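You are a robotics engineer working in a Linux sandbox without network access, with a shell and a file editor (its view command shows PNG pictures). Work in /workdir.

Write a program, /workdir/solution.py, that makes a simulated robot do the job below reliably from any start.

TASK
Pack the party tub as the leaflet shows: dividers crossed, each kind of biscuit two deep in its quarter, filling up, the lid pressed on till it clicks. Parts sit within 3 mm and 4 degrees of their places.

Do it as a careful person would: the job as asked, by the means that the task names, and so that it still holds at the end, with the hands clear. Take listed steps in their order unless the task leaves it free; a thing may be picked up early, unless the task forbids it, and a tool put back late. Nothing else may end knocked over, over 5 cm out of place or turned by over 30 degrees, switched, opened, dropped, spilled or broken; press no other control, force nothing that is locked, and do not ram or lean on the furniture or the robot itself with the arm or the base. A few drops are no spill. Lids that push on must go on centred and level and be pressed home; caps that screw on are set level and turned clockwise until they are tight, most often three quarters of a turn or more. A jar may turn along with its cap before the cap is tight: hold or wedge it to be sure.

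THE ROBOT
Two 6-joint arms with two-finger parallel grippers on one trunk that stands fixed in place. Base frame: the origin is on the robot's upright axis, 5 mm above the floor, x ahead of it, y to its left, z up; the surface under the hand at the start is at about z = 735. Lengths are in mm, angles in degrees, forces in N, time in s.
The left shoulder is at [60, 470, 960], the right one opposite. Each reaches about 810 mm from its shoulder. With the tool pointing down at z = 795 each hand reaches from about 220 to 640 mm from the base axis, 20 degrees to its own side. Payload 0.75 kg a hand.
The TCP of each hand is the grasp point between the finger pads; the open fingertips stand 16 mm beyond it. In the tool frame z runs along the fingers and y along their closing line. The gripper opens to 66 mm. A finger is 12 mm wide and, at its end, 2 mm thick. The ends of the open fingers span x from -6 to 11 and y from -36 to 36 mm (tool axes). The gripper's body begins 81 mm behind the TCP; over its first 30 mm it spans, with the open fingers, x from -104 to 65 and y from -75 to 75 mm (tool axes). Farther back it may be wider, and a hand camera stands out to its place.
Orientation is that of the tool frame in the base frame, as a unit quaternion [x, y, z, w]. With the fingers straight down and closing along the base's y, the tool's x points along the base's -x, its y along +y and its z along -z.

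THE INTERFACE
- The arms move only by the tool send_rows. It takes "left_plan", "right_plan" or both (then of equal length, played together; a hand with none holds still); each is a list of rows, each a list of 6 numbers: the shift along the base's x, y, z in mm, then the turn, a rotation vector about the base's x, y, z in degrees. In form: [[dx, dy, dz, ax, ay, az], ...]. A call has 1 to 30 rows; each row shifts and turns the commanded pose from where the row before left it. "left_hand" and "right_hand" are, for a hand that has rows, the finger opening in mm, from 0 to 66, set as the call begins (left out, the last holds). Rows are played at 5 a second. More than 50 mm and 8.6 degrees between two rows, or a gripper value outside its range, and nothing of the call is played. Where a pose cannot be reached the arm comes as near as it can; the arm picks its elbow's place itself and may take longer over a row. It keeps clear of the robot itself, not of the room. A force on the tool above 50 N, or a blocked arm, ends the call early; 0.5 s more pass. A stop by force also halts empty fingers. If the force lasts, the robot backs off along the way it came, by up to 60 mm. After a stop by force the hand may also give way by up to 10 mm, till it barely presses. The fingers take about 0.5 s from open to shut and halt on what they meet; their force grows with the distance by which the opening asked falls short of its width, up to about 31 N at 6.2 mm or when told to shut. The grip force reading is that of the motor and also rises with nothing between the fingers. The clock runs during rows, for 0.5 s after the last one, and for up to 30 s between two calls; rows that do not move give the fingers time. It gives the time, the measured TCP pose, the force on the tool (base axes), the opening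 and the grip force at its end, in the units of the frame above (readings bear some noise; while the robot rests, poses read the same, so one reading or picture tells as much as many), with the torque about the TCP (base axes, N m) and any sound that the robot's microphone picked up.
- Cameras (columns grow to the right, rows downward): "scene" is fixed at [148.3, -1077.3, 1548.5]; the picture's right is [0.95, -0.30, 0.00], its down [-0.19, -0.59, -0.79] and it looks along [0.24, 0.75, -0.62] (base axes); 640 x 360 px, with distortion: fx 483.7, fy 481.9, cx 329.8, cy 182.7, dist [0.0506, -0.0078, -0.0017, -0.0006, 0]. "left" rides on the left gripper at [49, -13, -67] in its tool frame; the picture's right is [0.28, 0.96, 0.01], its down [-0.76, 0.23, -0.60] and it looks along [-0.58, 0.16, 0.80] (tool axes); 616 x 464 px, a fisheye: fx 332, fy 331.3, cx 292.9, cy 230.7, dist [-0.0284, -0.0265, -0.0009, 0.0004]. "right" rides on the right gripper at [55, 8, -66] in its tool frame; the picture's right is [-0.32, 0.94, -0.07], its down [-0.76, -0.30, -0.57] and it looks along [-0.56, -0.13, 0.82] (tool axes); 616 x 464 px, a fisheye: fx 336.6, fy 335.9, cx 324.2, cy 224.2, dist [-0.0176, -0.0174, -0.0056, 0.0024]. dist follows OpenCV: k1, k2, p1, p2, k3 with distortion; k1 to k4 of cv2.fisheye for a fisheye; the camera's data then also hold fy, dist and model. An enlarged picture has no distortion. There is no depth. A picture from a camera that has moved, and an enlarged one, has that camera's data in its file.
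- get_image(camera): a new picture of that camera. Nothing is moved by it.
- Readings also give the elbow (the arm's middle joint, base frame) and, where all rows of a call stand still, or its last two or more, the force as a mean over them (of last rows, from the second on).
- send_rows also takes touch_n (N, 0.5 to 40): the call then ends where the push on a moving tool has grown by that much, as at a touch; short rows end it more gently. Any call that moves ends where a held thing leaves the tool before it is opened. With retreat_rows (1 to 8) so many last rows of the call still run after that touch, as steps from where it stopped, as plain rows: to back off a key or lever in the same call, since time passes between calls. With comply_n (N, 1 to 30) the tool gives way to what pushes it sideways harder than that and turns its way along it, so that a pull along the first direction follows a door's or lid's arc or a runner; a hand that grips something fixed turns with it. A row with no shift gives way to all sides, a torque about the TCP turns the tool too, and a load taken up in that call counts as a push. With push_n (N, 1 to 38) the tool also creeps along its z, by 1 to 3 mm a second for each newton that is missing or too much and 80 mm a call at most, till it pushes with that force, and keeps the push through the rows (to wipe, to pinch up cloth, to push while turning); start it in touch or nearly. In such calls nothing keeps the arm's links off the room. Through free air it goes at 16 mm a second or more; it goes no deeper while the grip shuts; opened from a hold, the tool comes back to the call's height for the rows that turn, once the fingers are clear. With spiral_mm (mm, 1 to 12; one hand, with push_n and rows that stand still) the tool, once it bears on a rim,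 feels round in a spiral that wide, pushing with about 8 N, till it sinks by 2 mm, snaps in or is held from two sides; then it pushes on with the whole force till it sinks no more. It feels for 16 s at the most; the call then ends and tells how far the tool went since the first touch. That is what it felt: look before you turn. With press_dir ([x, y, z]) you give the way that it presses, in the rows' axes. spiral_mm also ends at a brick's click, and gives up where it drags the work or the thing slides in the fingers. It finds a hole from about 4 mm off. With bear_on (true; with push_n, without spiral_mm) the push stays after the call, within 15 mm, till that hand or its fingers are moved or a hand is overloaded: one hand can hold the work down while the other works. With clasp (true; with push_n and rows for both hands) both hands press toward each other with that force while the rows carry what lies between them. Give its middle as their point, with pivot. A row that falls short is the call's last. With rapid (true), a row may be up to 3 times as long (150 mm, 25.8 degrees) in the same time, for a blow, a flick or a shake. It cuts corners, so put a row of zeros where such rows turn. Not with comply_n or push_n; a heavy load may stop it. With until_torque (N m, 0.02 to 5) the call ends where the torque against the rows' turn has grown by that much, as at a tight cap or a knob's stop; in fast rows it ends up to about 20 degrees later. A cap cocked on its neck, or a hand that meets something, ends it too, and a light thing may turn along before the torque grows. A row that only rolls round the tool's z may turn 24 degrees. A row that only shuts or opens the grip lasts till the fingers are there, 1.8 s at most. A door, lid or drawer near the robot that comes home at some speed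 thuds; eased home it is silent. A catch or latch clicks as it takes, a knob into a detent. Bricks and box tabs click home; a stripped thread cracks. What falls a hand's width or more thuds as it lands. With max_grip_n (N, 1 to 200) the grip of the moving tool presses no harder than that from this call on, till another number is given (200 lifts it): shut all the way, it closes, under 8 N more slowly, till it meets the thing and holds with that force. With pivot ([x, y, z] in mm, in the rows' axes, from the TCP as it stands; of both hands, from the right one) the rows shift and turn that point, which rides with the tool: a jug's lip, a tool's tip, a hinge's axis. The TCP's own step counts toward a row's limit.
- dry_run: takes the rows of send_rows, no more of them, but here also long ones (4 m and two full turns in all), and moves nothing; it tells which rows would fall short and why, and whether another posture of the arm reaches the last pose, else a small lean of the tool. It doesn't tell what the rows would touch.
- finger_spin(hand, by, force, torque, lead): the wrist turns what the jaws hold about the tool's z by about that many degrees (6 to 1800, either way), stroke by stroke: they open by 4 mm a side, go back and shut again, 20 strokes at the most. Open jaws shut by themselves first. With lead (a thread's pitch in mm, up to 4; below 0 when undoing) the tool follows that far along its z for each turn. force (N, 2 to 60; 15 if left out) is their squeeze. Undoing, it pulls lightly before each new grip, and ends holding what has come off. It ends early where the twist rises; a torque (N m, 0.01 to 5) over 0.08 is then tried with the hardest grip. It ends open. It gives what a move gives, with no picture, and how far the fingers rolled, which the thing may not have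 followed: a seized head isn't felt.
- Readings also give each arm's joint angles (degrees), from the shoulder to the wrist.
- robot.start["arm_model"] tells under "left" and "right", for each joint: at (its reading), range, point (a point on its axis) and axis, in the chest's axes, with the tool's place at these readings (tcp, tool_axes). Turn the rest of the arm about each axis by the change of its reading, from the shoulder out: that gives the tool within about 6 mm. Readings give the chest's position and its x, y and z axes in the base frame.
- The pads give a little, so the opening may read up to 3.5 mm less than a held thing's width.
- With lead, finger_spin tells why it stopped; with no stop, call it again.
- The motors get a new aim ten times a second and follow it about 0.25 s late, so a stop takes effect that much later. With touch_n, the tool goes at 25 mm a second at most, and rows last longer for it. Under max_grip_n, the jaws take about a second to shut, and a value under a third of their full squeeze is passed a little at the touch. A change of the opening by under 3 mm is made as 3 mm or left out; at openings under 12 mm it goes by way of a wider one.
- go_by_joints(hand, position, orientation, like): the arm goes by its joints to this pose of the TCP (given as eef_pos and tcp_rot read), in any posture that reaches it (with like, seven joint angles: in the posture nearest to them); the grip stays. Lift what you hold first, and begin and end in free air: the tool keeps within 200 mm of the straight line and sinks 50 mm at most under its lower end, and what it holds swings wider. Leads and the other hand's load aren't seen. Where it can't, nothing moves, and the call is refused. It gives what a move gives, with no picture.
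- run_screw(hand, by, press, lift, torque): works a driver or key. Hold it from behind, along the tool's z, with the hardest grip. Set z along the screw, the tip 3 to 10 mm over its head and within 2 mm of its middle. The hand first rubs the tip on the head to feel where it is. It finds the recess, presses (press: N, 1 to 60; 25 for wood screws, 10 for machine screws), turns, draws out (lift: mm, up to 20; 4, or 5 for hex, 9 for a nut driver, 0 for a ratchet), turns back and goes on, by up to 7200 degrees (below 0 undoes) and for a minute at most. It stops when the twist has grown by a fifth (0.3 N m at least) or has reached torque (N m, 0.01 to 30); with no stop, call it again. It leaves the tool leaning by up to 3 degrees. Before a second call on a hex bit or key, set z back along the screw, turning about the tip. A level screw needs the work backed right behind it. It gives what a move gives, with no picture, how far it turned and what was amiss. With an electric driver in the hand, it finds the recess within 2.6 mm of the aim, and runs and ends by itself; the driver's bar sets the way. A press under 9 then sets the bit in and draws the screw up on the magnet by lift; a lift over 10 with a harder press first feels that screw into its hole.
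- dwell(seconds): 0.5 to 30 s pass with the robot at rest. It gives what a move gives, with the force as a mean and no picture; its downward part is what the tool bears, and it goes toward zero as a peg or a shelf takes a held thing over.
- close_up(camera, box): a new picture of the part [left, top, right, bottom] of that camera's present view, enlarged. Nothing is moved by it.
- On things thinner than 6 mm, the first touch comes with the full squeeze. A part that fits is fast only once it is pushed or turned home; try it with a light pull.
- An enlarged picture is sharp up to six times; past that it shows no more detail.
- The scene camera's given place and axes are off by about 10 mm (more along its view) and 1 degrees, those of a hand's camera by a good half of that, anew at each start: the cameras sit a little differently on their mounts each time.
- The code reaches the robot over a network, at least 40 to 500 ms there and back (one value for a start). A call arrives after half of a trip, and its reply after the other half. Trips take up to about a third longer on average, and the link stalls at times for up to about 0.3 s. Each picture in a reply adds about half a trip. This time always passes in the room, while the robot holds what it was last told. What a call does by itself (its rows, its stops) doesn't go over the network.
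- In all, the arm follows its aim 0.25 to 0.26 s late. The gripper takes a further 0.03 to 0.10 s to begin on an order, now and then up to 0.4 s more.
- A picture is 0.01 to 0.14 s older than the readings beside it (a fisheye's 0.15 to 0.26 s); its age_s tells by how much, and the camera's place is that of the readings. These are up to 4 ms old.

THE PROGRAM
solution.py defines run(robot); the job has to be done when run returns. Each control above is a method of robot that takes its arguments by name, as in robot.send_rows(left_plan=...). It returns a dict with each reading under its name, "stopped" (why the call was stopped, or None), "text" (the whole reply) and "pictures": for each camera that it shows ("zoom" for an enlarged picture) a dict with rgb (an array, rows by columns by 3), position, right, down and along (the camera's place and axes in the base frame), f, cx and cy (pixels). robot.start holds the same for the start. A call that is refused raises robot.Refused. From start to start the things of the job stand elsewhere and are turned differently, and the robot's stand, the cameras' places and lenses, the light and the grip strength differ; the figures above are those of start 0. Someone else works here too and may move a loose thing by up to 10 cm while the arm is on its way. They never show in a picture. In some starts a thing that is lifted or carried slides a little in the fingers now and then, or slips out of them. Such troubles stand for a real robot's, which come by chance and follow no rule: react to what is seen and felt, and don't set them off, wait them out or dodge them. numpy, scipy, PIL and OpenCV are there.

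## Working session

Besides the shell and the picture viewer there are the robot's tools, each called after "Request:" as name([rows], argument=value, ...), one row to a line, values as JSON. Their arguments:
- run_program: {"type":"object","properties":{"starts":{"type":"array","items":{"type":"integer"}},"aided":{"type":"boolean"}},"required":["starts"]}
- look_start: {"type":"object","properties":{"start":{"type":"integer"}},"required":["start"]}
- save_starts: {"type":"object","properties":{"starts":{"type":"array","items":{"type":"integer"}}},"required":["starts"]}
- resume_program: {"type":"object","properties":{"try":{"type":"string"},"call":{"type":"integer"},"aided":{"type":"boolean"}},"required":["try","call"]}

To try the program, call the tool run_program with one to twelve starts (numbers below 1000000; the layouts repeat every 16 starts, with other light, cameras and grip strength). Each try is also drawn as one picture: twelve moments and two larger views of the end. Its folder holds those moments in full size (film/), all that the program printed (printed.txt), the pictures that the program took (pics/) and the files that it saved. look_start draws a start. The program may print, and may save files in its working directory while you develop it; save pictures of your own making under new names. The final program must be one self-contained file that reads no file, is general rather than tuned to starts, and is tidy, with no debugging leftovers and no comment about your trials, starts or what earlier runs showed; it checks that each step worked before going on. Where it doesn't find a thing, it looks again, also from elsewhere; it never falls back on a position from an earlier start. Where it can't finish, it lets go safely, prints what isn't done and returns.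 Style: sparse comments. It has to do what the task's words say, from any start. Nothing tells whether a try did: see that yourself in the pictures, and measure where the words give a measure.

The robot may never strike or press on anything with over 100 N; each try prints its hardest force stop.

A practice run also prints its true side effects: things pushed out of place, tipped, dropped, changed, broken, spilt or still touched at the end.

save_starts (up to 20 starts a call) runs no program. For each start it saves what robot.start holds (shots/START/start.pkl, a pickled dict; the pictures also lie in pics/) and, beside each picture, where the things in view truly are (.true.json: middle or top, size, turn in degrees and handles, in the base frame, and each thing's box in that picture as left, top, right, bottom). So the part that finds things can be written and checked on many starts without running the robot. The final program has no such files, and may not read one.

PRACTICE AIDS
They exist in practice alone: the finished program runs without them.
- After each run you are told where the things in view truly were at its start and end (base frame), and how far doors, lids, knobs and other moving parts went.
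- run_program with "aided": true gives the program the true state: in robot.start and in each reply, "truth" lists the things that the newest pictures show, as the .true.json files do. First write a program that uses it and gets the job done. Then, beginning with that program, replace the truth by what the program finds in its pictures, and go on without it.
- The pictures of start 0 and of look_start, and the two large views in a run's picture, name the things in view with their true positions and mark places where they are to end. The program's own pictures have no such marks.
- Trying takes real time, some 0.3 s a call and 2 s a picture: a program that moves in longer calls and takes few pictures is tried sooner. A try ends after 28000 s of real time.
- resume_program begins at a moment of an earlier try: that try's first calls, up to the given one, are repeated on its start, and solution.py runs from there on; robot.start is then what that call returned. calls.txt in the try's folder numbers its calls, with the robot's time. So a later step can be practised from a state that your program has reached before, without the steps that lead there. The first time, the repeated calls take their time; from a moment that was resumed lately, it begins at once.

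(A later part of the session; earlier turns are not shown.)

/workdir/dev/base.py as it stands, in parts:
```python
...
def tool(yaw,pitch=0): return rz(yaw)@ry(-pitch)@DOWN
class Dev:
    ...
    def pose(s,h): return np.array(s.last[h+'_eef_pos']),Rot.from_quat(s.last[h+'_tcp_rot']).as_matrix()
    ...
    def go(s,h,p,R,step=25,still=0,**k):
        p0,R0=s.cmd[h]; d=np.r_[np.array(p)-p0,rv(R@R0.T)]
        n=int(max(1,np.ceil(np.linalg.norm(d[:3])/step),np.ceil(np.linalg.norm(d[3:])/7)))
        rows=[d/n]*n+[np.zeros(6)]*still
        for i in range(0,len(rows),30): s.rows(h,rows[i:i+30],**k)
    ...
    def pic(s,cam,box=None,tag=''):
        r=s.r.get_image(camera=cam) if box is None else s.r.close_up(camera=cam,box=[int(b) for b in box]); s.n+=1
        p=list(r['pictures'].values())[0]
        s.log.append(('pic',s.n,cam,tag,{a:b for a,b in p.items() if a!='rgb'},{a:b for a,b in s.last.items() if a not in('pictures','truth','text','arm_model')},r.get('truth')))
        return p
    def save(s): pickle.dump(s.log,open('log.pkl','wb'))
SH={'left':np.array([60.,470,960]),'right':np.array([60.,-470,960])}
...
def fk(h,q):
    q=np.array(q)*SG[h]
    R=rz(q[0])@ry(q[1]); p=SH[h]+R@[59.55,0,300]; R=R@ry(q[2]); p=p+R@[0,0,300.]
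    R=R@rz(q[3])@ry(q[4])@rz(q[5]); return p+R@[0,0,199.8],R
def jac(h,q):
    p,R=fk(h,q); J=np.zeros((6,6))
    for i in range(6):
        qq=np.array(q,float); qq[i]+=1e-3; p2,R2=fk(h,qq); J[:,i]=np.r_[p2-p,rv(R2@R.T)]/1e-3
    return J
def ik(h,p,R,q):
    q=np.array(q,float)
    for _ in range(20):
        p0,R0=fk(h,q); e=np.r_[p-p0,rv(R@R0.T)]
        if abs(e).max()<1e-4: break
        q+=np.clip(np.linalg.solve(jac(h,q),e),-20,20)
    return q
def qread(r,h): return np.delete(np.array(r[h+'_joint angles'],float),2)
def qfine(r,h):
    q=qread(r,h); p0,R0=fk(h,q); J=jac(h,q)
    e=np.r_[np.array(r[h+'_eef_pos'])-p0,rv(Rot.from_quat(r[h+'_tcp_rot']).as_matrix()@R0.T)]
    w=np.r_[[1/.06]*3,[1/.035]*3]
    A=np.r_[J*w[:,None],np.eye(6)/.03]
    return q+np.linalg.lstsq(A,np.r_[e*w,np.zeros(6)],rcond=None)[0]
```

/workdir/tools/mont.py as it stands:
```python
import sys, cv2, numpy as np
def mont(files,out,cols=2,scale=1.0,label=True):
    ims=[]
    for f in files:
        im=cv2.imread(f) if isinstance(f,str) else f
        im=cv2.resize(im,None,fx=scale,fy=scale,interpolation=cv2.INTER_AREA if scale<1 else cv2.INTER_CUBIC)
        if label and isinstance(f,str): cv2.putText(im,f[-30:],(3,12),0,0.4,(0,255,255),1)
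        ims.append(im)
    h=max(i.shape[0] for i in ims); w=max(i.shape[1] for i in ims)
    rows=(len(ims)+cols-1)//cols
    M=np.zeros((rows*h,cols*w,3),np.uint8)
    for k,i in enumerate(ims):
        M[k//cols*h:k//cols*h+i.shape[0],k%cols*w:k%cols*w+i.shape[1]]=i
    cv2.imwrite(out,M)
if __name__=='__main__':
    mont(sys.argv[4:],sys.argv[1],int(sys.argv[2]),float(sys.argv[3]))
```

Request:
run_program(starts=[14,12], aided=true)

```text
start 14: the program ran to its end; ended at 194 s after 135 calls; force stops 0; side effects: none; picture: runs/007_start14/film.png
truly, at the start (base frame, mm): party tub middle [329.0, -77.0, 754.0], turned -90.0 degrees; tub divider middle [349.0, -409.0, 756.0], turned -174.0 degrees; tub divider middle [355.0, -462.0, 756.0], turned -156.0 degrees; chocolate biscuit middle [364.0, 186.0, 741.0], turned -153.0 degrees; chocolate biscuit middle [385.0, 128.0, 741.0], turned 51.0 degrees; pandan biscuit middle [370.0, 242.0, 741.0], turned 24.0 degrees; pandan biscuit middle [315.0, 108.0, 741.0], turned 38.0 degrees; strawberry biscuit middle [289.0, 312.0, 741.0], turned 10.0 degrees; strawberry biscuit middle [301.0, 175.0, 741.0], turned 46.0 degrees; butter biscuit middle [288.0, 235.0, 741.0], turned 57.0 degrees; butter biscuit middle [357.0, 305.0, 741.0], turned -122.0 degrees; tub lid middle [411.0, -289.0, 755.0], turned -74.0 degrees; middle bearing block middle [523.0, 330.0, 754.0], turned -83.0 degrees; lower bearing block middle [447.0, 326.0, 741.0], turned -91.0 degrees; middle bearing block middle [507.0, 401.0, 754.0], turned -78.0 degrees; lower bearing block middle [459.0, 443.0, 741.0], turned -27.0 degrees
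truly, at the end (base frame, mm): party tub middle [329.0, -77.0, 754.0], turned -90.0 degrees; tub divider middle [349.0, -409.0, 756.0], turned -174.0 degrees; tub divider middle [355.0, -462.0, 756.0], turned -156.0 degrees; chocolate biscuit middle [364.0, 186.0, 741.0], turned -153.0 degrees; chocolate biscuit middle [385.0, 128.0, 741.0], turned 51.0 degrees; pandan biscuit middle [370.0, 242.0, 741.0], turned 24.0 degrees; pandan biscuit middle [315.0, 108.0, 741.0], turned 38.0 degrees; strawberry biscuit middle [289.0, 312.0, 741.0], turned 10.0 degrees; strawberry biscuit middle [301.0, 175.0, 741.0], turned 46.0 degrees; butter biscuit middle [288.0, 235.0, 741.0], turned 57.0 degrees; butter biscuit middle [357.0, 305.0, 741.0], turned -122.0 degrees; tub lid middle [411.0, -289.0, 755.0], turned -74.0 degrees; biscuit tray middle [325.0, 214.0, 737.0], turned -82.0 degrees; lid board middle [342.0, -341.0, 741.0], turned -84.0 degrees; lower bearing block middle [447.0, 326.0, 741.0], turned -91.0 degrees; middle bearing block middle [523.0, 330.0, 754.0], turned -83.0 degrees
skip right 60 -25 330
skip right 60 10 300
skip left -55 20 320

start 12: the program ran to its end; ended at 227 s after 149 calls; force stops 0; side effects: none; picture: runs/007_start12/film.png
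truly, at the start (base frame, mm): party tub middle [360.0, -156.0, 758.0], turned -89.0 degrees; tub divider middle [311.0, -524.0, 760.0], turned 169.0 degrees; tub divider middle [300.0, -581.0, 760.0], turned 169.0 degrees; chocolate biscuit middle [341.0, 194.0, 744.0], turned 145.0 degrees; chocolate biscuit middle [344.0, 134.0, 744.0], turned 177.0 degrees; pandan biscuit middle [404.0, 207.0, 744.0], turned -132.0 degrees; pandan biscuit middle [422.0, 56.0, 744.0], turned 56.0 degrees; strawberry biscuit middle [338.0, 75.0, 744.0], turned -72.0 degrees; strawberry biscuit middle [330.0, 9.0, 744.0], turned -158.0 degrees; butter biscuit middle [412.0, 120.0, 744.0], turned 60.0 degrees; butter biscuit middle [418.0, -15.0, 744.0], turned -55.0 degrees; tub lid middle [336.0, -399.0, 759.0], turned 87.0 degrees; biscuit tray middle [376.0, 99.0, 738.0], turned -93.0 degrees; lower bearing block middle [504.0, 265.0, 743.0], turned -71.0 degrees; lower bearing block middle [473.0, 314.0, 743.0], turned -60.0 degrees; middle bearing block middle [568.0, 205.0, 754.0], turned -100.0 degrees
truly, at the end (base frame, mm): party tub middle [360.0, -156.0, 758.0], turned -89.0 degrees; tub divider middle [311.0, -524.0, 760.0], turned 169.0 degrees; tub divider middle [300.0, -581.0, 760.0], turned 169.0 degrees; chocolate biscuit middle [341.0, 194.0, 744.0], turned 145.0 degrees; chocolate biscuit middle [344.0, 134.0, 744.0], turned 177.0 degrees; pandan biscuit middle [404.0, 207.0, 744.0], turned -132.0 degrees; pandan biscuit middle [422.0, 56.0, 744.0], turned 56.0 degrees; strawberry biscuit middle [338.0, 75.0, 744.0], turned -72.0 degrees; strawberry biscuit middle [330.0, 9.0, 744.0], turned -158.0 degrees; butter biscuit middle [412.0, 120.0, 744.0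], turned 60.0 degrees; butter biscuit middle [418.0, -15.0, 744.0], turned -55.0 degrees; tub lid middle [336.0, -399.0, 759.0], turned 87.0 degrees; biscuit tray middle [376.0, 99.0, 738.0], turned -93.0 degrees; lid board middle [325.0, -452.0, 744.0], turned -101.0 degrees; middle bearing block middle [568.0, 205.0, 754.0], turned -100.0 degrees; lower bearing block middle [504.0, 265.0, 743.0], turned -71.0 degrees
skip right 60 -25 330
```

```bash
cd /workdir; cat > dev/a2.py <<'E'
import sys; sys.path.insert(0,'dev')
from base import *
np.set_printoptions(precision=2,suppress=True,linewidth=200,floatmode='fixed',sign=' ')
L=pickle.load(open(sys.argv[1]+'/log.pkl','rb'))
for a,e in zip(L,L[1:]):
    if e[0]!='pic': continue
    _,n,h,cmd,r=a
    q=qfine(r,h); qc=ik(h,*cmd,q)
    if e[3]==1: l1=qc-q
    else:
        l2=qc-q; print(h[0],np.round(qc).astype(int),'mid',(l1+l2)/2,'half',abs(l1-l2)/2)
E
for r in runs/007*; do python3 dev/a2.py $r; done
```

```text
r [ 54   8  97   0  74  54] mid [-0.10 -0.18  0.02  0.09 -0.19  0.02] half [ 0.07  0.93  0.43  0.17  0.20  0.12]
r [ 39  32  77  13  87  37] mid [ 0.04 -0.33 -0.49 -0.31  0.23 -0.13] half [ 0.10  1.11  0.30  0.20  0.44  0.29]
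r [  46   13  104    0   63    1] mid [ 0.38 -0.53  0.39 -0.92 -0.91  0.83] half [ 0.21  1.14  0.53  0.03  0.15  0.20]
r [ 48  23  89  -7  76 -40] mid [ 0.47 -1.08  1.01 -1.22 -1.74  1.04] half [ 0.18  1.02  0.29  0.05  0.31  0.25]
r [ 44  19  92  11  69  85] mid [-0.37 -0.28 -0.11  0.60 -0.22 -0.81] half [ 0.15  1.13  0.39  0.21  0.38  0.27]
r [  51   24   84    0   71  131] mid [-0.58 -1.02  0.67  1.13 -1.16 -0.81] half [ 0.18  1.13  0.37  0.18  0.29  0.23]
r [ 68   1 113 -16  61  75] mid [-0.24 -0.04  0.03 -0.03 -0.18  0.06] half [ 0.13  0.94  0.42  0.04  0.27  0.07]
r [ 14  -3 123   2  70  13] mid [ 0.23  0.31  0.11 -0.76 -0.80  0.36] half [ 0.15  0.87  0.48  0.15  0.22  0.35]
r [ 23  -8 128   0  60  83] mid [-0.55  0.57 -0.14  0.41 -0.49 -0.78] half [ 0.08  0.91  0.53  0.07  0.11  0.10]
r [ 23  -4 120   0  64 123] mid [-0.89 -0.04  0.34  1.12 -0.97 -1.43] half [ 0.08  1.00  0.55  0.16  0.16  0.12]
r [  6 -14 131   0  64 -54] mid [ 0.61 -0.43  0.99 -1.08 -2.05  1.05] half [ 0.20  0.86  0.43  0.16  0.24  0.34]
r [ 61  33  65   0  72   1] mid [ 0.29 -1.27  0.75 -0.87 -0.82  0.56] half [ 0.10  1.25  0.35  0.14  0.34  0.21]
r [ 74  16  98 -19  47  45] mid [ 0.26 -0.38 -0.16 -0.93  0.22  1.16] half [ 0.14  1.10  0.43  0.10  0.28  0.11]
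l [ 56  19  84   0  77  56] mid [-0.06  0.02 -0.69  0.13  0.27 -0.26] half [ 0.13  1.17  0.37  0.17  0.33  0.28]
l [ 43  43  56  14  96  43] mid [ 0.07  0.14 -1.57 -0.07  0.78 -0.21] half [ 0.11  1.30  0.39  0.07  0.14  0.21]
l [ 50  21  91   0  68   0] mid [ 0.39 -0.08 -0.62 -1.00 -0.19  0.71] half [ 0.13  1.07  0.25  0.02  0.46  0.11]
l [ 45  22  87   0  71 -45] mid [ 0.45 -0.84  0.49 -1.26 -1.47  0.88] half [ 0.06  1.10  0.29  0.23  0.43  0.11]
l [ 45  -9 128   5  41 -13] mid [ 0.52  0.33  0.03 -1.60 -1.15  1.48] half [ 0.19  0.99  0.59  0.09  0.05  0.52]
l [ 56  28  78   0  74  86] mid [-0.48 -0.16 -0.83  0.91  0.00 -0.66] half [ 0.13  1.14  0.25  0.14  0.44  0.18]
l [ 44  28  77   0  75 -86] mid [ 0.20 -1.27  0.93 -0.64 -2.32  0.26] half [ 0.16  1.30  0.45  0.09  0.15  0.20]
l [66 30 74 -3 56  7] mid [ 0.10 -0.26 -0.93 -1.06  0.34  0.94] half [ 0.06  1.20  0.26  0.28  0.05  0.01]
r [ 63  18  84   0  78  63] mid [-0.21  0.18 -0.48  0.24  0.10 -0.32] half [ 0.00  1.12  0.42  0.36  0.25  0.09]
r [ 48  39  65  15  90  46] mid [ 0.05  0.30 -1.40 -0.23  0.75 -0.31] half [ 0.16  1.19  0.18  0.15  0.50  0.16]
r [ 57  21  93   0  66  12] mid [ 0.38  0.06 -0.28 -1.07 -0.22  0.81] half [ 0.10  1.00  0.23  0.14  0.24  0.12]
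r [ 57  31  75  -5  82 -32] mid [ 0.50 -0.88  0.59 -1.48 -1.38  0.70] half [ 0.15  1.21  0.24  0.08  0.34  0.21]
r [ 53  27  81  10  71  95] mid [-0.67 -0.44  0.15  1.31 -0.55 -1.26] half [ 0.15  1.09  0.24  0.06  0.29  0.23]
r [  59   34   69    0   77  139] mid [-0.80 -1.03  0.90  1.51 -1.52 -1.38] half [ 0.12  1.21  0.32  0.19  0.38  0.16]
r [ 76  13  98 -16  66  82] mid [-0.45  0.00 -0.15  0.34 -0.03 -0.15] half [ 0.12  0.99  0.23  0.16  0.30  0.12]
r [ 26  15  99   5  75  25] mid [-0.10  0.45 -0.56 -0.71  0.01 -0.12] half [ 0.16  0.90  0.20  0.24  0.44  0.20]
r [  34   13  103    0   64   94] mid [-0.71  0.47 -0.42  1.01 -0.42 -1.11] half [ 0.09  1.02  0.30  0.23  0.41  0.07]
r [  33   17   92    0   70  133] mid [-0.94 -0.43  0.51  1.48 -1.36 -1.30] half [ 0.04  1.11  0.40  0.29  0.31  0.02]
r [ 23   4 111   0  65 -37] mid [ 0.61 -0.15  0.64 -1.52 -1.88  1.31] half [ 0.28  0.90  0.28  0.15  0.35  0.30]
r [ 82  35  66 -19  61  49] mid [ 0.02 -0.60 -0.40 -0.40  0.25  0.45] half [ 0.09  1.22  0.39  0.13  0.24  0.21]
l [ 52  -2 113   0  68  52] mid [-0.22  0.29 -0.18  0.44 -0.34 -0.19] half [ 0.06  0.95  0.34  0.28  0.32  0.01]
l [ 36  22  93  12  81  33] mid [ 0.05 -0.06 -0.36  0.21 -0.14  0.00] half [ 0.17  1.23  0.53  0.09  0.17  0.32]
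l [ 42   2 118   0  59  -8] mid [ 0.39  0.22 -0.21 -0.89 -0.50  0.80] half [ 0.16  1.03  0.54  0.18  0.11  0.20]
l [ 37   4 115   0  62 -53] mid [ 0.74 -0.24  0.20 -1.27 -1.15  1.32] half [ 0.11  1.03  0.44  0.22  0.38  0.15]
l [  51    7  110    0   63   81] mid [-0.27 -0.06 -0.25  1.01 -0.44 -0.68] half [ 0.24  0.97  0.34  0.02  0.17  0.09]
l [ 35   9 107   0  64 -95] mid [ 0.76 -0.77  0.55 -1.03 -1.77  1.16] half [ 0.05  0.91  0.18  0.27  0.40  0.09]
l [66 14 99 -3 46  7] mid [ 0.43 -0.07 -0.90 -0.83  0.40  0.95] half [ 0.05  1.15  0.62  0.33  0.02  0.12]
```

```bash
cd /workdir; cat > dev/a3.py <<'E'
import sys; sys.path.insert(0,'dev')
from base import *
from scipy.optimize import least_squares
np.set_printoptions(precision=2,suppress=True,linewidth=200,floatmode='fixed',sign=' ')
for run in sys.argv[1:]:
  L=pickle.load(open(run+'/log.pkl','rb'))
  for H in('right','left'):
    D=[]
    for a,e in zip(L,L[1:]):
        if e[0]!='pic' or a[2]!=H: continue
        _,n,h,cmd,r=a
        q=qfine(r,h); qc=ik(h,*cmd,q); D.append((q,qc,cmd,e[3],np.linalg.inv(jac(h,qc))))
    A=[];b=[]
    for q,qc,(p,R),sg,Ji in D:
        rw=np.linalg.norm((p-R[:,2]*200-SH[H])[:2])/500-1
        M=np.zeros((6,20))
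        M[:,:3]=-Ji[:,:3]; M[:,3:6]=-Ji[:,3:]@R
        M[:,6:12]=-sg*np.diag([1,1,-1,1,-1,1]); M[1,12]=-sg*rw; M[1,13]=rw; M[1,14]=1; M[2,15]=1; M[4,16]=1
        M[:,17:20]=-Ji[:,:3]@R
        A.append(M); b.append(qc-q)
    A=np.vstack(A); b=np.concatenate(b)
    x=np.linalg.lstsq(np.r_[A,np.eye(20)*.003],np.r_[b,np.zeros(20)],rcond=None)[0]; res=(b-A@x).reshape(-1,6)
    print(run,H,'dp',x[:3],'dR',x[3:6],'half',x[6:13],'bias',x[13:17],'tool',x[17:]); print(' res',res.std(0))
    C=np.array([np.linalg.solve(d[4],r) for d,r in zip(D,res)]); print(' cart',C.std(0)); 
    if H=='right':print(np.corrcoef(res.T)); print(C[:8])
    s=pickle.load(open('shots/'+run.split('start')[1]+'/start.pkl','rb')); print(s[H+'_tcp_rot'])
E
python3 dev/a3.py runs/007*
```

```text
runs/007_start12 right dp [ 0.70  1.90  8.78] dR [-0.92 -0.56 -0.02] half [ 0.14  1.17  0.42  0.13  0.26  0.20  0.61] bias [-1.58 -1.41 -0.37 -0.03] tool [ 0.19 -0.36  1.22]
 res [ 0.10  0.09  0.12  0.12  0.15  0.13]
 cart [ 0.59  0.48  0.50  0.11  0.12  0.12]
[[ 1.00  0.13 -0.17 -0.04  0.12  0.58]
 [ 0.13  1.00 -0.69 -0.14  0.41  0.08]
 [-0.17 -0.69  1.00  0.36 -0.79 -0.11]
 [-0.04 -0.14  0.36  1.00 -0.40 -0.01]
 [ 0.12  0.41 -0.79 -0.40  1.00 -0.08]
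 [ 0.58  0.08 -0.11 -0.01 -0.08  1.00]]
[[-0.08  0.67 -1.18  0.01  0.17 -0.13]
 [ 0.20 -0.02  0.31  0.14  0.18 -0.11]
 [-0.72 -0.05  0.25 -0.13  0.24  0.19]
 [-0.51 -0.01 -0.16  0.03  0.15 -0.16]
 [-0.26 -0.31  0.41  0.30 -0.05 -0.14]
 [-0.42  0.22  0.09  0.04 -0.03  0.12]
 [ 0.87  0.55 -0.15  0.01 -0.09 -0.09]
 [ 0.16 -0.02 -0.07 -0.10 -0.21 -0.03]]
[-0.001, 1.0, -0.005, -0.003]
runs/007_start12 left dp [-1.78  0.63  9.53] dR [ 0.87 -0.78 -0.02] half [ 0.12  1.22  0.36  0.11  0.24  0.20  0.56] bias [-0.53 -1.67 -0.49  0.41] tool [-0.37  0.11 -1.60]
 res [ 0.09  0.09  0.16  0.15  0.21  0.18]
 cart [ 0.53  0.67  0.65  0.20  0.12  0.14]
[0.001, 1.0, 0.005, -0.004]
runs/007_start14 right dp [-0.55  1.41 12.14] dR [-1.15 -0.85  0.04] half [ 0.12  1.18  0.29  0.18  0.34  0.14  0.96] bias [-1.96 -1.37 -0.23 -0.26] tool [ 0.23 -0.02  3.67]
 res [ 0.14  0.12  0.14  0.14  0.16  0.17]
 cart [ 1.04  0.85  0.66  0.17  0.12  0.14]
[[ 1.00  0.14  0.12  0.06 -0.11  0.53]
 [ 0.14  1.00 -0.80 -0.01  0.36 -0.07]
 [ 0.12 -0.80  1.00  0.06 -0.41  0.14]
 [ 0.06 -0.01  0.06  1.00 -0.42 -0.44]
 [-0.11  0.36 -0.41 -0.42  1.00 -0.16]
 [ 0.53 -0.07  0.14 -0.44 -0.16  1.00]]
[[-0.54  0.88 -0.72 -0.09 -0.15 -0.04]
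 [ 0.35  1.07 -0.24  0.04  0.18  0.10]
 [-1.83  0.77 -0.29 -0.15  0.19  0.23]
 [-1.99  1.16 -0.79 -0.08 -0.01  0.20]
 [-0.75  0.64 -0.49 -0.01  0.02 -0.05]
 [-0.97 -0.69 -0.19 -0.22  0.07 -0.02]
 [ 0.14  0.01  1.56  0.08 -0.01  0.11]
 [ 0.05 -0.52  0.39 -0.18 -0.11  0.10]]
[-0.001, 1.0, -0.005, -0.004]
runs/007_start14 left dp [ 1.10  0.54  4.03] dR [ 0.52 -0.93  0.05] half [ 0.12  1.30  0.43  0.20  0.22  0.11  1.03] bias [-1.43 -1.22 -0.38 -0.18] tool [-0.15 -0.54 -1.87]
 res [ 0.12  0.11  0.17  0.13  0.18  0.15]
 cart [ 0.57  0.63  0.77  0.12  0.08  0.15]
[0.0, 1.0, 0.002, -0.005]
```

```bash
cd /workdir; cat > dev/e4.py <<'E'
def run(robot):
    d=Dev(robot); h='right'
    p=np.array([380,-150,900.]); R=tool(0)
    d.go(h,p,R); q=ik(h,p,R,qread(d.last,h))
    dq=np.array([1.5,3.2,-2.2,1.5,-2,2])
    for k in range(6):
        for sg in(1,-1):
            d.go(h,*fk(h,q+sg*dq),still=1); d.go(h,p,R,step=6 if k<3 else 2,still=2); d.log.append(('mark','rep%d'%sg))
    for k in range(1,16):
        d.go(h,*fk(h,q+k*.05*np.sign(dq)),still=0); d.log.append(('mark','creep'))
    for k in range(14,-16,-1):
        d.go(h,*fk(h,q+k*.05*np.sign(dq)-(15-k)*np.array([0,.1,0,0,0,0])),still=0); d.log.append(('mark','back'))
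    d.save()
E
cat dev/base.py dev/e4.py > solution.py; cat > dev/a4.py <<'E'
import sys; sys.path.insert(0,'dev')
from base import *
np.set_printoptions(precision=2,suppress=True,linewidth=200,floatmode='fixed',sign=' ')
L=pickle.load(open(sys.argv[1]+'/log.pkl','rb'))
prev=0
for a,e in zip(L,L[1:]):
    if e[0]!='mark': continue
    _,n,h,cmd,r=a
    q=qfine(r,h); qc=ik(h,*cmd,q)
    print(e[1],'lag',qc-q,np.array(r[h+'_eef_pos']) if 'rep' in e[1] else q-prev); prev=q
E
```

```text
(no output)
```

Request:
run_program(starts=[13], aided=true)

```text
start 13: the program ran to its end; ended at 89 s after 70 calls; force stops 0; side effects: none; picture: runs/008_start13/film.png
truly, at the start (base frame, mm): party tub middle [443.0, -149.0, 758.0], turned -88.0 degrees; tub divider middle [541.0, -462.0, 760.0], turned 157.0 degrees; tub divider middle [513.0, -490.0, 760.0], turned 156.0 degrees; pandan biscuit middle [468.0, 17.0, 746.0], turned -148.0 degrees; pandan biscuit middle [543.0, 207.0, 746.0], turned -123.0 degrees; chocolate biscuit middle [555.0, 148.0, 746.0], turned -120.0 degrees; chocolate biscuit middle [550.0, 80.0, 746.0], turned 59.0 degrees; strawberry biscuit middle [523.0, 21.0, 746.0], turned 37.0 degrees; strawberry biscuit middle [464.0, 213.0, 746.0], turned -19.0 degrees; butter biscuit middle [473.0, 140.0, 746.0], turned 39.0 degrees; butter biscuit middle [455.0, 89.0, 746.0], turned 64.0 degrees; tub lid middle [531.0, -323.0, 759.0], turned 4.0 degrees; biscuit tray middle [509.0, 111.0, 741.0], turned -96.0 degrees
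truly, at the end (base frame, mm): party tub middle [443.0, -149.0, 758.0], turned -88.0 degrees; tub divider middle [541.0, -462.0, 760.0], turned 157.0 degrees; tub divider middle [513.0, -490.0, 760.0], turned 156.0 degrees; pandan biscuit middle [468.0, 17.0, 746.0], turned -148.0 degrees; pandan biscuit middle [543.0, 207.0, 746.0], turned -123.0 degrees; chocolate biscuit middle [555.0, 148.0, 746.0], turned -120.0 degrees; chocolate biscuit middle [550.0, 80.0, 746.0], turned 59.0 degrees; strawberry biscuit middle [523.0, 21.0, 746.0], turned 37.0 degrees; strawberry biscuit middle [464.0, 213.0, 746.0], turned -19.0 degrees; butter biscuit middle [473.0, 140.0, 746.0], turned 39.0 degrees; butter biscuit middle [455.0, 89.0, 746.0], turned 64.0 degrees; tub lid middle [531.0, -323.0, 759.0], turned 4.0 degrees; biscuit tray middle [509.0, 111.0, 741.0], turned -96.0 degrees; lid board middle [567.0, -402.0, 746.0], turned -113.0 degrees
```

```bash
cd /workdir; python3 dev/a4.py $(ls -d runs/* | tail -1)
```

```text
rep1 lag [ 0.13 -1.15 -0.42 -0.63  0.73  0.18] [ 378.50 -150.00  888.90]
rep-1 lag [ 0.40  1.09 -1.31 -0.39  0.36  0.47] [ 377.90 -154.70  902.20]
rep1 lag [ 0.19 -1.04 -0.91 -0.51  0.78  0.29] [ 377.40 -152.40  887.40]
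rep-1 lag [ 0.28  0.85 -0.96 -0.24  0.03  0.28] [ 378.00 -154.00  902.00]
rep1 lag [ 0.11 -0.93 -0.55 -0.76  0.52  0.30] [ 377.30 -150.50  890.10]
rep-1 lag [ 0.54  0.93 -1.23 -0.41  0.24  0.59] [ 378.60 -155.50  901.30]
rep1 lag [ 0.11 -1.14 -0.40 -0.70  0.75  0.29] [ 378.40 -149.60  889.10]
rep-1 lag [ 0.42  0.97 -1.01 -0.41  0.08  0.80] [ 378.40 -154.40  902.70]
rep1 lag [ 0.17 -1.24 -0.25 -0.49  0.36  0.59] [ 378.70 -150.90  889.00]
rep-1 lag [ 0.43  1.04 -0.94 -0.43 -0.05  0.76] [ 378.40 -154.40  903.60]
rep1 lag [ 0.30 -1.47  0.18 -0.79 -0.12  0.81] [ 379.10 -150.60  889.30]
rep-1 lag [ 0.70  0.94 -0.91 -0.48 -0.50  0.99] [ 378.70 -156.80  902.90]
creep lag [ 0.60  0.94 -0.84 -0.46 -0.30  0.93] [ 0.15  0.04 -0.12  0.03 -0.25  0.11]
creep lag [ 0.54  0.99 -0.88 -0.44 -0.32  0.88] [ 0.11  0.00 -0.01  0.04 -0.03  0.10]
creep lag [ 0.57  0.90 -0.85 -0.37 -0.38  0.92] [ 0.02  0.14 -0.08 -0.02  0.01  0.01]
creep lag [ 0.62  0.96 -0.86 -0.35 -0.40  0.97] [-0.00 -0.01 -0.04  0.03 -0.03 -0.01]
creep lag [ 0.57  0.95 -0.89 -0.30 -0.42  0.92] [ 0.10  0.07 -0.02 -0.00 -0.03  0.10]
creep lag [ 0.52  0.97 -0.85 -0.19 -0.48  0.86] [ 0.10  0.03 -0.09 -0.06  0.02  0.11]
creep lag [ 0.47  0.89 -0.87 -0.20 -0.48  0.82] [ 0.10  0.13 -0.03  0.06 -0.06  0.09]
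creep lag [ 0.48  0.95 -0.92 -0.60 -0.35  0.88] [ 0.04 -0.01  0.00  0.45 -0.18 -0.01]
creep lag [ 0.56  0.91 -0.77 -0.61 -0.38  1.01] [-0.03  0.09 -0.20  0.06 -0.01 -0.08]
creep lag [ 0.54  0.69 -0.72 -0.55 -0.44  0.97] [ 0.07  0.27 -0.10 -0.01  0.01  0.09]
creep lag [ 0.60  0.73 -0.76 -0.50 -0.48  1.03] [-0.01  0.02 -0.01 -0.00 -0.01 -0.00]
creep lag [ 0.44  0.79 -0.72 -0.48 -0.23  0.98] [ 0.21 -0.01 -0.09  0.03 -0.30  0.09]
creep lag [ 0.49  0.84 -0.77 -0.43 -0.28  1.03] [ 0.00  0.00  0.00  0.00  0.00  0.00]
creep lag [ 0.54  0.89 -0.82 -0.38 -0.33  1.08] [ 0.00  0.00  0.00  0.00  0.00  0.00]
creep lag [ 0.61  0.83 -0.73 -0.35 -0.35  1.15] [-0.02  0.10 -0.15  0.02 -0.03 -0.01]
back lag [ 0.56  0.65 -0.61 -0.40 -0.32  1.10] [-0.00  0.03 -0.07 -0.00  0.02  0.00]
back lag [ 0.51  0.50 -0.56 -0.45 -0.27  1.05] [ 0.00  0.00  0.00  0.00  0.00  0.00]
back lag [ 0.46  0.35 -0.51 -0.50 -0.22  1.00] [ 0.00  0.00  0.00  0.00  0.00  0.00]
back lag [ 0.46  0.20 -0.46 -0.56 -0.17  0.96] [-0.04 -0.00  0.00  0.01  0.00 -0.02]
back lag [ 0.40  0.06 -0.42 -0.58 -0.15  0.91] [ 0.00 -0.01  0.02 -0.03  0.03  0.01]
back lag [ 0.35 -0.09 -0.38 -0.63  0.02  0.86] [ 0.01  0.00  0.01  0.00 -0.12  0.00]
back lag [ 0.41 -0.20 -0.33 -0.67  0.04  0.91] [-0.11 -0.05  0.00 -0.00  0.03 -0.10]
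back lag [ 0.46 -0.35 -0.28 -0.72  0.09  0.96] [-0.11 -0.00  0.00 -0.00  0.00 -0.10]
back lag [ 0.63 -0.51 -0.20 -0.79 -0.04  1.07] [-0.22  0.02 -0.03  0.01  0.17 -0.16]
back lag [ 0.57 -0.66 -0.15 -0.59  0.02  0.92] [ 0.01 -0.00 -0.00 -0.25 -0.00  0.10]
back lag [ 0.52 -0.81 -0.10 -0.64  0.07  0.87] [ 0.00  0.00  0.00  0.00  0.00  0.00]
back lag [ 0.47 -0.99 -0.03 -0.69  0.14  0.82] [ 0.01  0.03 -0.02  0.00 -0.02  0.00]
back lag [ 0.42 -1.14  0.02 -0.74  0.19  0.77] [ 0.00  0.00  0.00  0.00  0.00  0.00]
back lag [ 0.43 -1.29  0.04 -0.76  0.21  0.74] [-0.06  0.01  0.03 -0.03  0.03 -0.02]
back lag [ 0.46 -1.43 -0.01 -0.84  0.26  0.79] [-0.09 -0.01  0.10  0.04  0.00 -0.10]
back lag [ 0.50 -1.48 -0.09 -0.87  0.27  0.83] [-0.08 -0.10  0.13 -0.02  0.03 -0.09]
back lag [ 0.48 -1.64 -0.02 -0.90  0.15  0.79] [-0.04  0.01 -0.02 -0.02  0.18 -0.01]
back lag [ 0.44 -1.52 -0.00 -0.54  0.16  0.84] [-0.01 -0.27  0.04 -0.41  0.04 -0.09]
back lag [ 0.43 -1.62  0.08 -0.58  0.03  0.80] [-0.04 -0.05 -0.03 -0.02  0.18 -0.01]
back lag [ 0.45 -1.68  0.10 -0.61  0.07  0.73] [-0.07 -0.10  0.03 -0.02  0.01  0.02]
back lag [ 0.46 -1.72  0.20 -0.70 -0.14  0.77] [-0.07 -0.11 -0.05  0.05  0.26 -0.09]
back lag [ 0.55 -1.80  0.19 -0.77 -0.32  0.83] [-0.13 -0.06  0.06  0.02  0.24 -0.12]
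back lag [ 0.46 -1.72  0.24 -0.52 -0.25  0.77] [ 0.03 -0.23 -0.00 -0.30 -0.03  0.01]
back lag [ 0.43 -1.66  0.32 -0.56 -0.22  0.73] [-0.02 -0.22 -0.04 -0.01  0.02 -0.01]
back lag [ 0.37 -1.65  0.37 -0.59 -0.18  0.67] [ 0.02 -0.16  0.01 -0.02  0.02  0.01]
back lag [ 0.32 -1.72  0.40 -0.64 -0.10  0.62] [-0.01 -0.08  0.02 -0.00 -0.03 -0.00]
back lag [ 0.42 -1.70  0.48 -0.70 -0.16  0.69] [-0.15 -0.17 -0.03  0.01  0.11 -0.12]
back lag [ 0.45 -1.73  0.53 -0.77 -0.20  1.01] [-0.08 -0.12 -0.00  0.02  0.08 -0.37]
back lag [ 0.38 -1.87  0.56 -0.80 -0.37  0.95] [ 0.02 -0.01  0.01 -0.02  0.22  0.01]
back lag [ 0.43 -1.99  0.62 -0.86 -0.31  1.05] [-0.10 -0.03 -0.01  0.01 -0.01 -0.15]
```

```bash
cd /workdir; mkdir -p src; cat > src/a_geom.py <<'E'
"""Packs the party tub: crossed dividers, two layers of biscuits as on the leaflet, lid pressed on."""
import itertools

import cv2
import numpy as np
from scipy import ndimage
from scipy.spatial.transform import Rotation

UP = np.array([0.0, 0.0, 1.0])


class Failed(Exception):
    """A step could not be done."""


# ---------------------------------------------------------------- geometry

def rot(vec):
    return cv2.Rodrigues(np.radians(np.asarray(vec, float)))[0]


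def rotvec(R):
    return Rotation.from_matrix(R).as_rotvec(degrees=True)


def rot_y(angle):
    c, s = np.cos(np.radians(angle)), np.sin(np.radians(angle))
    return np.array([[c, 0, s], [0, 1, 0], [-s, 0, c]])


def rot_z(angle):
    c, s = np.cos(np.radians(angle)), np.sin(np.radians(angle))
    return np.array([[c, -s, 0], [s, c, 0], [0, 0, 1]])


def frame(R=None, p=(0, 0, 0)):
    T = np.eye(4)
    if R is not None:
        T[:3, :3] = R
    T[:3, 3] = p
    return T


def inverse(T):
    return frame(T[:3, :3].T, -T[:3, :3].T @ T[:3, 3])


def apply(T, points):
    return np.asarray(points, float) @ T[:3, :3].T + T[:3, 3]


def shifted(T, shift):
    return frame(T[:3, :3], T[:3, 3] + shift)


def nudged(T, step):
    """T shifted, and turned about its own origin, along the axes of its parent."""
    return frame(rot(step[3:6]) @ T[:3, :3], T[:3, 3] + step[:3])


def difference(A, B):
    """The step that nudges B onto A."""
    return np.r_[A[:3, 3] - B[:3, 3], rotvec(A[:3, :3] @ B[:3, :3].T)]


def yaw_of(T):
    return np.degrees(np.arctan2(T[1, 0], T[0, 0]))


def tilt_of(T):
    return np.degrees(np.arccos(np.clip(T[2, 2], -1, 1)))


def wrap(angle, period=360.0):
    return (angle + period / 2) % period - period / 2


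def norm(v):
    return np.linalg.norm(v, axis=-1)


def unit(v):
    return v / np.maximum(norm(v), 1e-9)[..., None]
E
cat > dev/vis0.py <<'E'
import sys; sys.path.insert(0,'src'); sys.path.insert(0,'dev'); sys.path.insert(0,'tools')
from a_geom import *
import pickle, json, glob
from mont import mont
np.set_printoptions(precision=2,suppress=True,linewidth=200,floatmode='fixed',sign=' ')
class View:
    def __init__(s,pic):
        s.rgb=pic['rgb'].astype(np.float32); s.f=np.array([pic['f'],pic.get('fy',pic['f'])]); s.c=np.array([pic['cx'],pic['cy']])
        s.model=pic.get('model'); s.dist=pic.get('dist')
        A=np.c_[pic['right'],pic['down'],pic['along']]; u,_,v=np.linalg.svd(A); s.pose=frame(u@v,pic['position'])
        r,g,b=np.moveaxis(cv2.GaussianBlur(s.rgb,(0,0),.7)+8,2,0); t=r+g+b
        tint=np.log((b+g)/2/r); m=np.median(tint[g>np.percentile(g,60)])
        s.ch={'tint':np.clip(tint-m,-.08,.15)/.03,'red':(r+b-2*g)/t/.3,'sat':(np.maximum(np.maximum(r,g),b)-np.minimum(np.minimum(r,g),b))/t/.12}
        s.dark=cv2.dilate((t<0.33*np.percentile(t,75)).astype(np.uint8),np.ones((5,5),np.uint8)).astype(np.float32)
    def project(s,P):
        x,y,z=np.moveaxis(P,-1,0); d=s.dist
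        if s.model=='fisheye':
            r=np.hypot(x,y)+1e-9; t=np.arctan2(r,z); t2=t*t
            k=t*(1+t2*(d[0]+t2*(d[1]+t2*(d[2]+t2*d[3]))))/r
            k=np.where(t>1.3,1e3,k); x,y=x*k,y*k
        else:
            z=np.maximum(z,1e-3); x,y=x/z,y/z
            if d is not None:
                r2=x*x+y*y; k=1+r2*(d[0]+r2*(d[1]+r2*d[4]))
                x,y=x*k+2*d[2]*x*y+d[3]*(r2+2*x*x),y*k+d[2]*(r2+2*y*y)+2*d[3]*x*y
        return np.stack([x,y],-1)*s.f+s.c
def sample(im,uv):
    sh=uv.shape[:-1]; uv=np.clip(uv,-9,9999).reshape(sh[0],-1,2).astype(np.float32)
    return cv2.remap(im,uv,None,cv2.INTER_LINEAR,borderMode=cv2.BORDER_CONSTANT,borderValue=np.nan).reshape(sh)
def load(run,n):
    f=glob.glob(f'{run}/pics/{n:03d}_*.png')[0]; p=json.load(open(f[:-3]+'json')); p['rgb']=cv2.imread(f)[...,::-1]; return p
def square(a,z,n,side,span):
    t=(np.arange(n)+.5)/n*2-1; out=[]
    for k in range(4):
        R=rot_z(90*k); P=np.c_[np.full(n,a),t*span,np.full(n,z)]
        out.append(np.stack([P,P+[0,span/n,0],P+side],1)@R.T)
    return np.concatenate(out)
def circle(r,z,n,sg=-1):
    a=np.arange(n)*2*np.pi/n; e=np.c_[np.cos(a),np.sin(a),0*a]; t=np.c_[-np.sin(a),np.cos(a),0*a]; P=e*r+[0,0,z]
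    return np.stack([P,P+t*np.pi*r/n,P+sg*e*4],1)
def measure(v,ch,E,reach,minw=4):
    uv=v.project(E); t=uv[:,1]-uv[:,0]; n=unit(t[:,::-1]*[1,-1]); w=((uv[:,2]-uv[:,0])*n).sum(1); n*=np.sign(w)[:,None]
    d=np.arange(-reach-3,reach+3.1,.5); a=np.linspace(-1,1,9)
    G=uv[:,0,None,None]+d[None,:,None,None]*n[:,None,None]+a[None,None,:,None]*t[:,None,None]
    pr=sample(v.ch[ch],G).mean(2); ok=np.isfinite(pr).all(1)&(abs(w)>minw)
    if ch=='tint': ok&=np.nan_to_num(sample(v.dark,G)).max((1,2))<.5
    g=ndimage.gaussian_filter1d(np.nan_to_num(pr),2.4,order=1,axis=1,mode='nearest')[:,5:-5]*7; d=d[5:-5]
    i=1+np.argmax((g*np.exp(-.5*(d/reach)**2))[:,1:-1],1); k=np.arange(len(i)); l,m,r=g[k,i-1],g[k,i],g[k,i+1]
    off=d[i]+np.clip(.25*(l-r)/np.minimum(l-2*m+r,-1e-6),-1,1)
    ok&=m>.3
    return uv[:,0]+off[:,None]*n,n,ok,m
def gn(fun,x,it=4,sc=1.0):
    for _ in range(it):
        r,pr=fun(x); J=[]
        for i in range(len(x)):
            y=x.copy(); y[i]+=1e-3; a,b=fun(y); J.append(np.r_[a-r,b-pr]/1e-3)
        J=np.array(J).T; w=np.r_[1/np.sqrt(1+(r/sc)**2),np.ones(len(pr))]
        x=x-np.linalg.lstsq(J*w[:,None],np.r_[r,pr]*w,rcond=None)[0]
    return x,np.linalg.pinv((J*w[:,None]).T@(J*w[:,None])),r
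E
cat > dev/b1.py <<'E'
from vis0 import *
import base
G0=dict(tub_foot=80.,tub_fz=0.,tub_h=47.,lid_z=9.,lid_in=68.,lid_inz=10.,fill_r=8.6,fill_z=9.5,dcx=0.,dcy=0.)
def model(truth,g,offs=None):
    out=[]; k=[t for t in truth if t['name']=='party tub'][0]['size'][0]/160
    for t in truth:
        T=frame(rot_z(t['yaw']),[*t['centre'][:2],t['foot_top_z'][0]])
        if offs is not None and t['name'] in offs: o=offs[t['name']]; T=nudged(T,np.r_[o[:3],0,0,o[3]])
        if t['name']=='party tub':
            out+=[('tint',apply(T,k*square(80,g['tub_h'],10,[0,0,-47],68)),'rim'),('tint',apply(T,k*square(g['tub_foot'],g['tub_fz'],10,[0,0,47],68)),'foot')]
        elif t['name']=='tub lid':
            out+=[('red',apply(T,k*square(80.9,g['lid_z'],10,[-12,0,0],66)),'lo'),('red',apply(T,k*square(g['lid_in'],g['lid_inz'],10,[12,0,0],60)),'li')]
        elif t['name'].endswith('biscuit'):
            kind=t['name'][0]
            out+=[('red' if kind in'bps' else 'sat',apply(T,k*circle(g['fill_r'],g['fill_z'],10,-1 if kind in 'bp' else 1)),'b')]
    return out
def meas(v,M,T,reach):
    return [measure(v,ch,apply(inverse(T),E),reach,8 if ch=='tint' else 3) for ch,E,_ in M]
def resid(v,M,T,ms):
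    E=np.concatenate([E[m[2],0] for (_,E,_),m in zip(M,ms)]); uv=np.concatenate([m[0][m[2]] for m in ms]); n=np.concatenate([m[1][m[2]] for m in ms])
    return ((v.project(apply(inverse(T),E))-uv)*n).sum(1)
def pnp(v,M):
    gr={}
    for c,im in v.ch.items():
        b=cv2.GaussianBlur(im,(0,0),3); gr[c]=[cv2.Sobel(b,-1,1,0)*(1-v.dark),cv2.Sobel(b,-1,0,1)*(1-v.dark)]
    MM={c:np.concatenate([E for ch,E,_ in M if ch==c]) for c in gr}
    def score(T):
        s=0
        for ch,E in MM.items():
            uv=v.project(apply(inverse(T),E)); t=uv[:,1]-uv[:,0]; n=unit(t[:,::-1]*[1,-1]); n*=np.sign(((uv[:,2]-uv[:,0])*n).sum(1))[:,None]
            s+=np.nansum(np.clip(sample(gr[ch][0],uv[:,0])*n[:,0]+sample(gr[ch][1],uv[:,0])*n[:,1],-.2,.7))
        return s
    piv=frame(None,[0,0,85.])
    c=[(score(T),T) for a in np.arange(-9,9.1,1) for b in np.arange(-9,9.1,1) for cc in(-4,-2,0,2,4) for T in [v.pose@piv@frame(rot([a,b,cc]))@inverse(piv)]]
    T=max(c,key=lambda x:x[0])[1]
    for reach in(10,8,5,3,2):
        ms=meas(v,M,T,reach)
        x,C,r=gn(lambda x:(resid(v,M,nudged(T,x),ms),x*.02),np.zeros(6),sc=reach/3); T=nudged(T,x)
    return T,C,r,ms
if __name__=='__main__':
  for run in sys.argv[1:]:
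    L=pickle.load(open(run+'/log.pkl','rb')); truth=pickle.load(open(run+'/truth.pkl','rb')); M=model(truth,G0); out=[]; ims=[]
    for e in L:
        if e[0]!='pic': continue
        v=View(load(run,e[1])); h=e[2]; r=e[5]
        T,C,res,ms=pnp(v,M); q=base.qfine(r,h); p,R=base.fk(h,q); Tt=frame(R,p)
        true=T@inverse(v.pose)@Tt
        out.append((e[1],h,q,Tt,v.pose,T,C,ms,e[3]))
        im=v.rgb[...,::-1].astype(np.uint8).copy()
        for m,(_,E,_) in zip(ms,M):
            for u,ok in zip(v.project(apply(inverse(T),E[:,0])),m[2]):
                if abs(u).max()<999: cv2.circle(im,tuple(int(round(a)) for a in u),1,(0,255,0) if ok else (255,0,0),-1)
        ims.append(im)
        if run==sys.argv[1]: print(h[0],np.round(q).astype(int),difference(true,Tt),len(res),'%.2f'%np.median(abs(res)),'%.2f'%np.sqrt(np.trace(C[3:,3:])))
    pickle.dump(out,open(run+'/pnp.pkl','wb')); mont(ims[::7],'view/a.png',3,.8)
E
time PYTHONPATH=dev python3 dev/b1.py runs/007*
```

```text
Traceback (most recent call last):
  File "/workdir/dev/b1.py", line 1, in <module>
    from vis0 import *
  File "/workdir/dev/vis0.py", line 2, in <module>
    from a_geom import *
  File "/workdir/src/a_geom.py", line 4, in <module>
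    import cv2
ModuleNotFoundError: No module named 'cv2'

real	0m0.045s
user	0m0.031s
sys	0m0.009s
```

View /workdir/view/a.png

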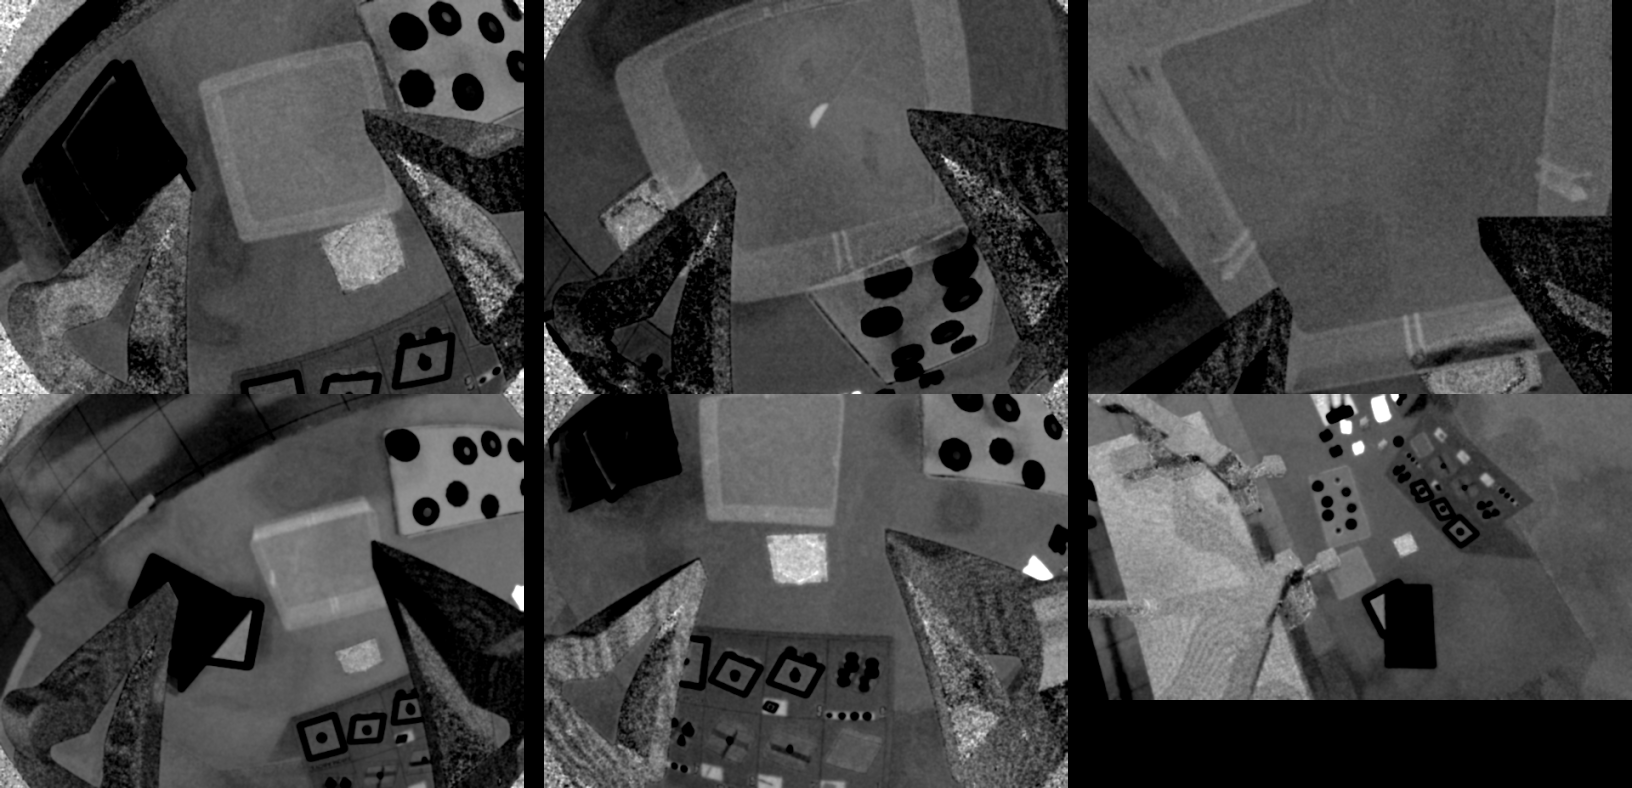

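```bash
cd /workdir; time python3 dev/b1.py runs/007*
```

```text
Traceback (most recent call last):
  File "/workdir/dev/b1.py", line 45, in <module>
    v=View(load(run,e[1])); h=e[2]; r=e[5]
           ~~~~^^^^^^^^^^
  File "/workdir/dev/vis0.py", line 31, in load
    f=glob.glob(f'{run}/pics/{n:03d}_*.png')[0]; p=json.load(open(f[:-3]+'json')); p['rgb']=cv2.imread(f)[...,::-1]; return p
      ~~~~~~~~~~~~~~~~~~~~~~~~~~~~~~~~~~~~~~^^^
IndexError: list index out of range

real	0m0.447s
user	0m0.528s
sys	0m0.041s
```

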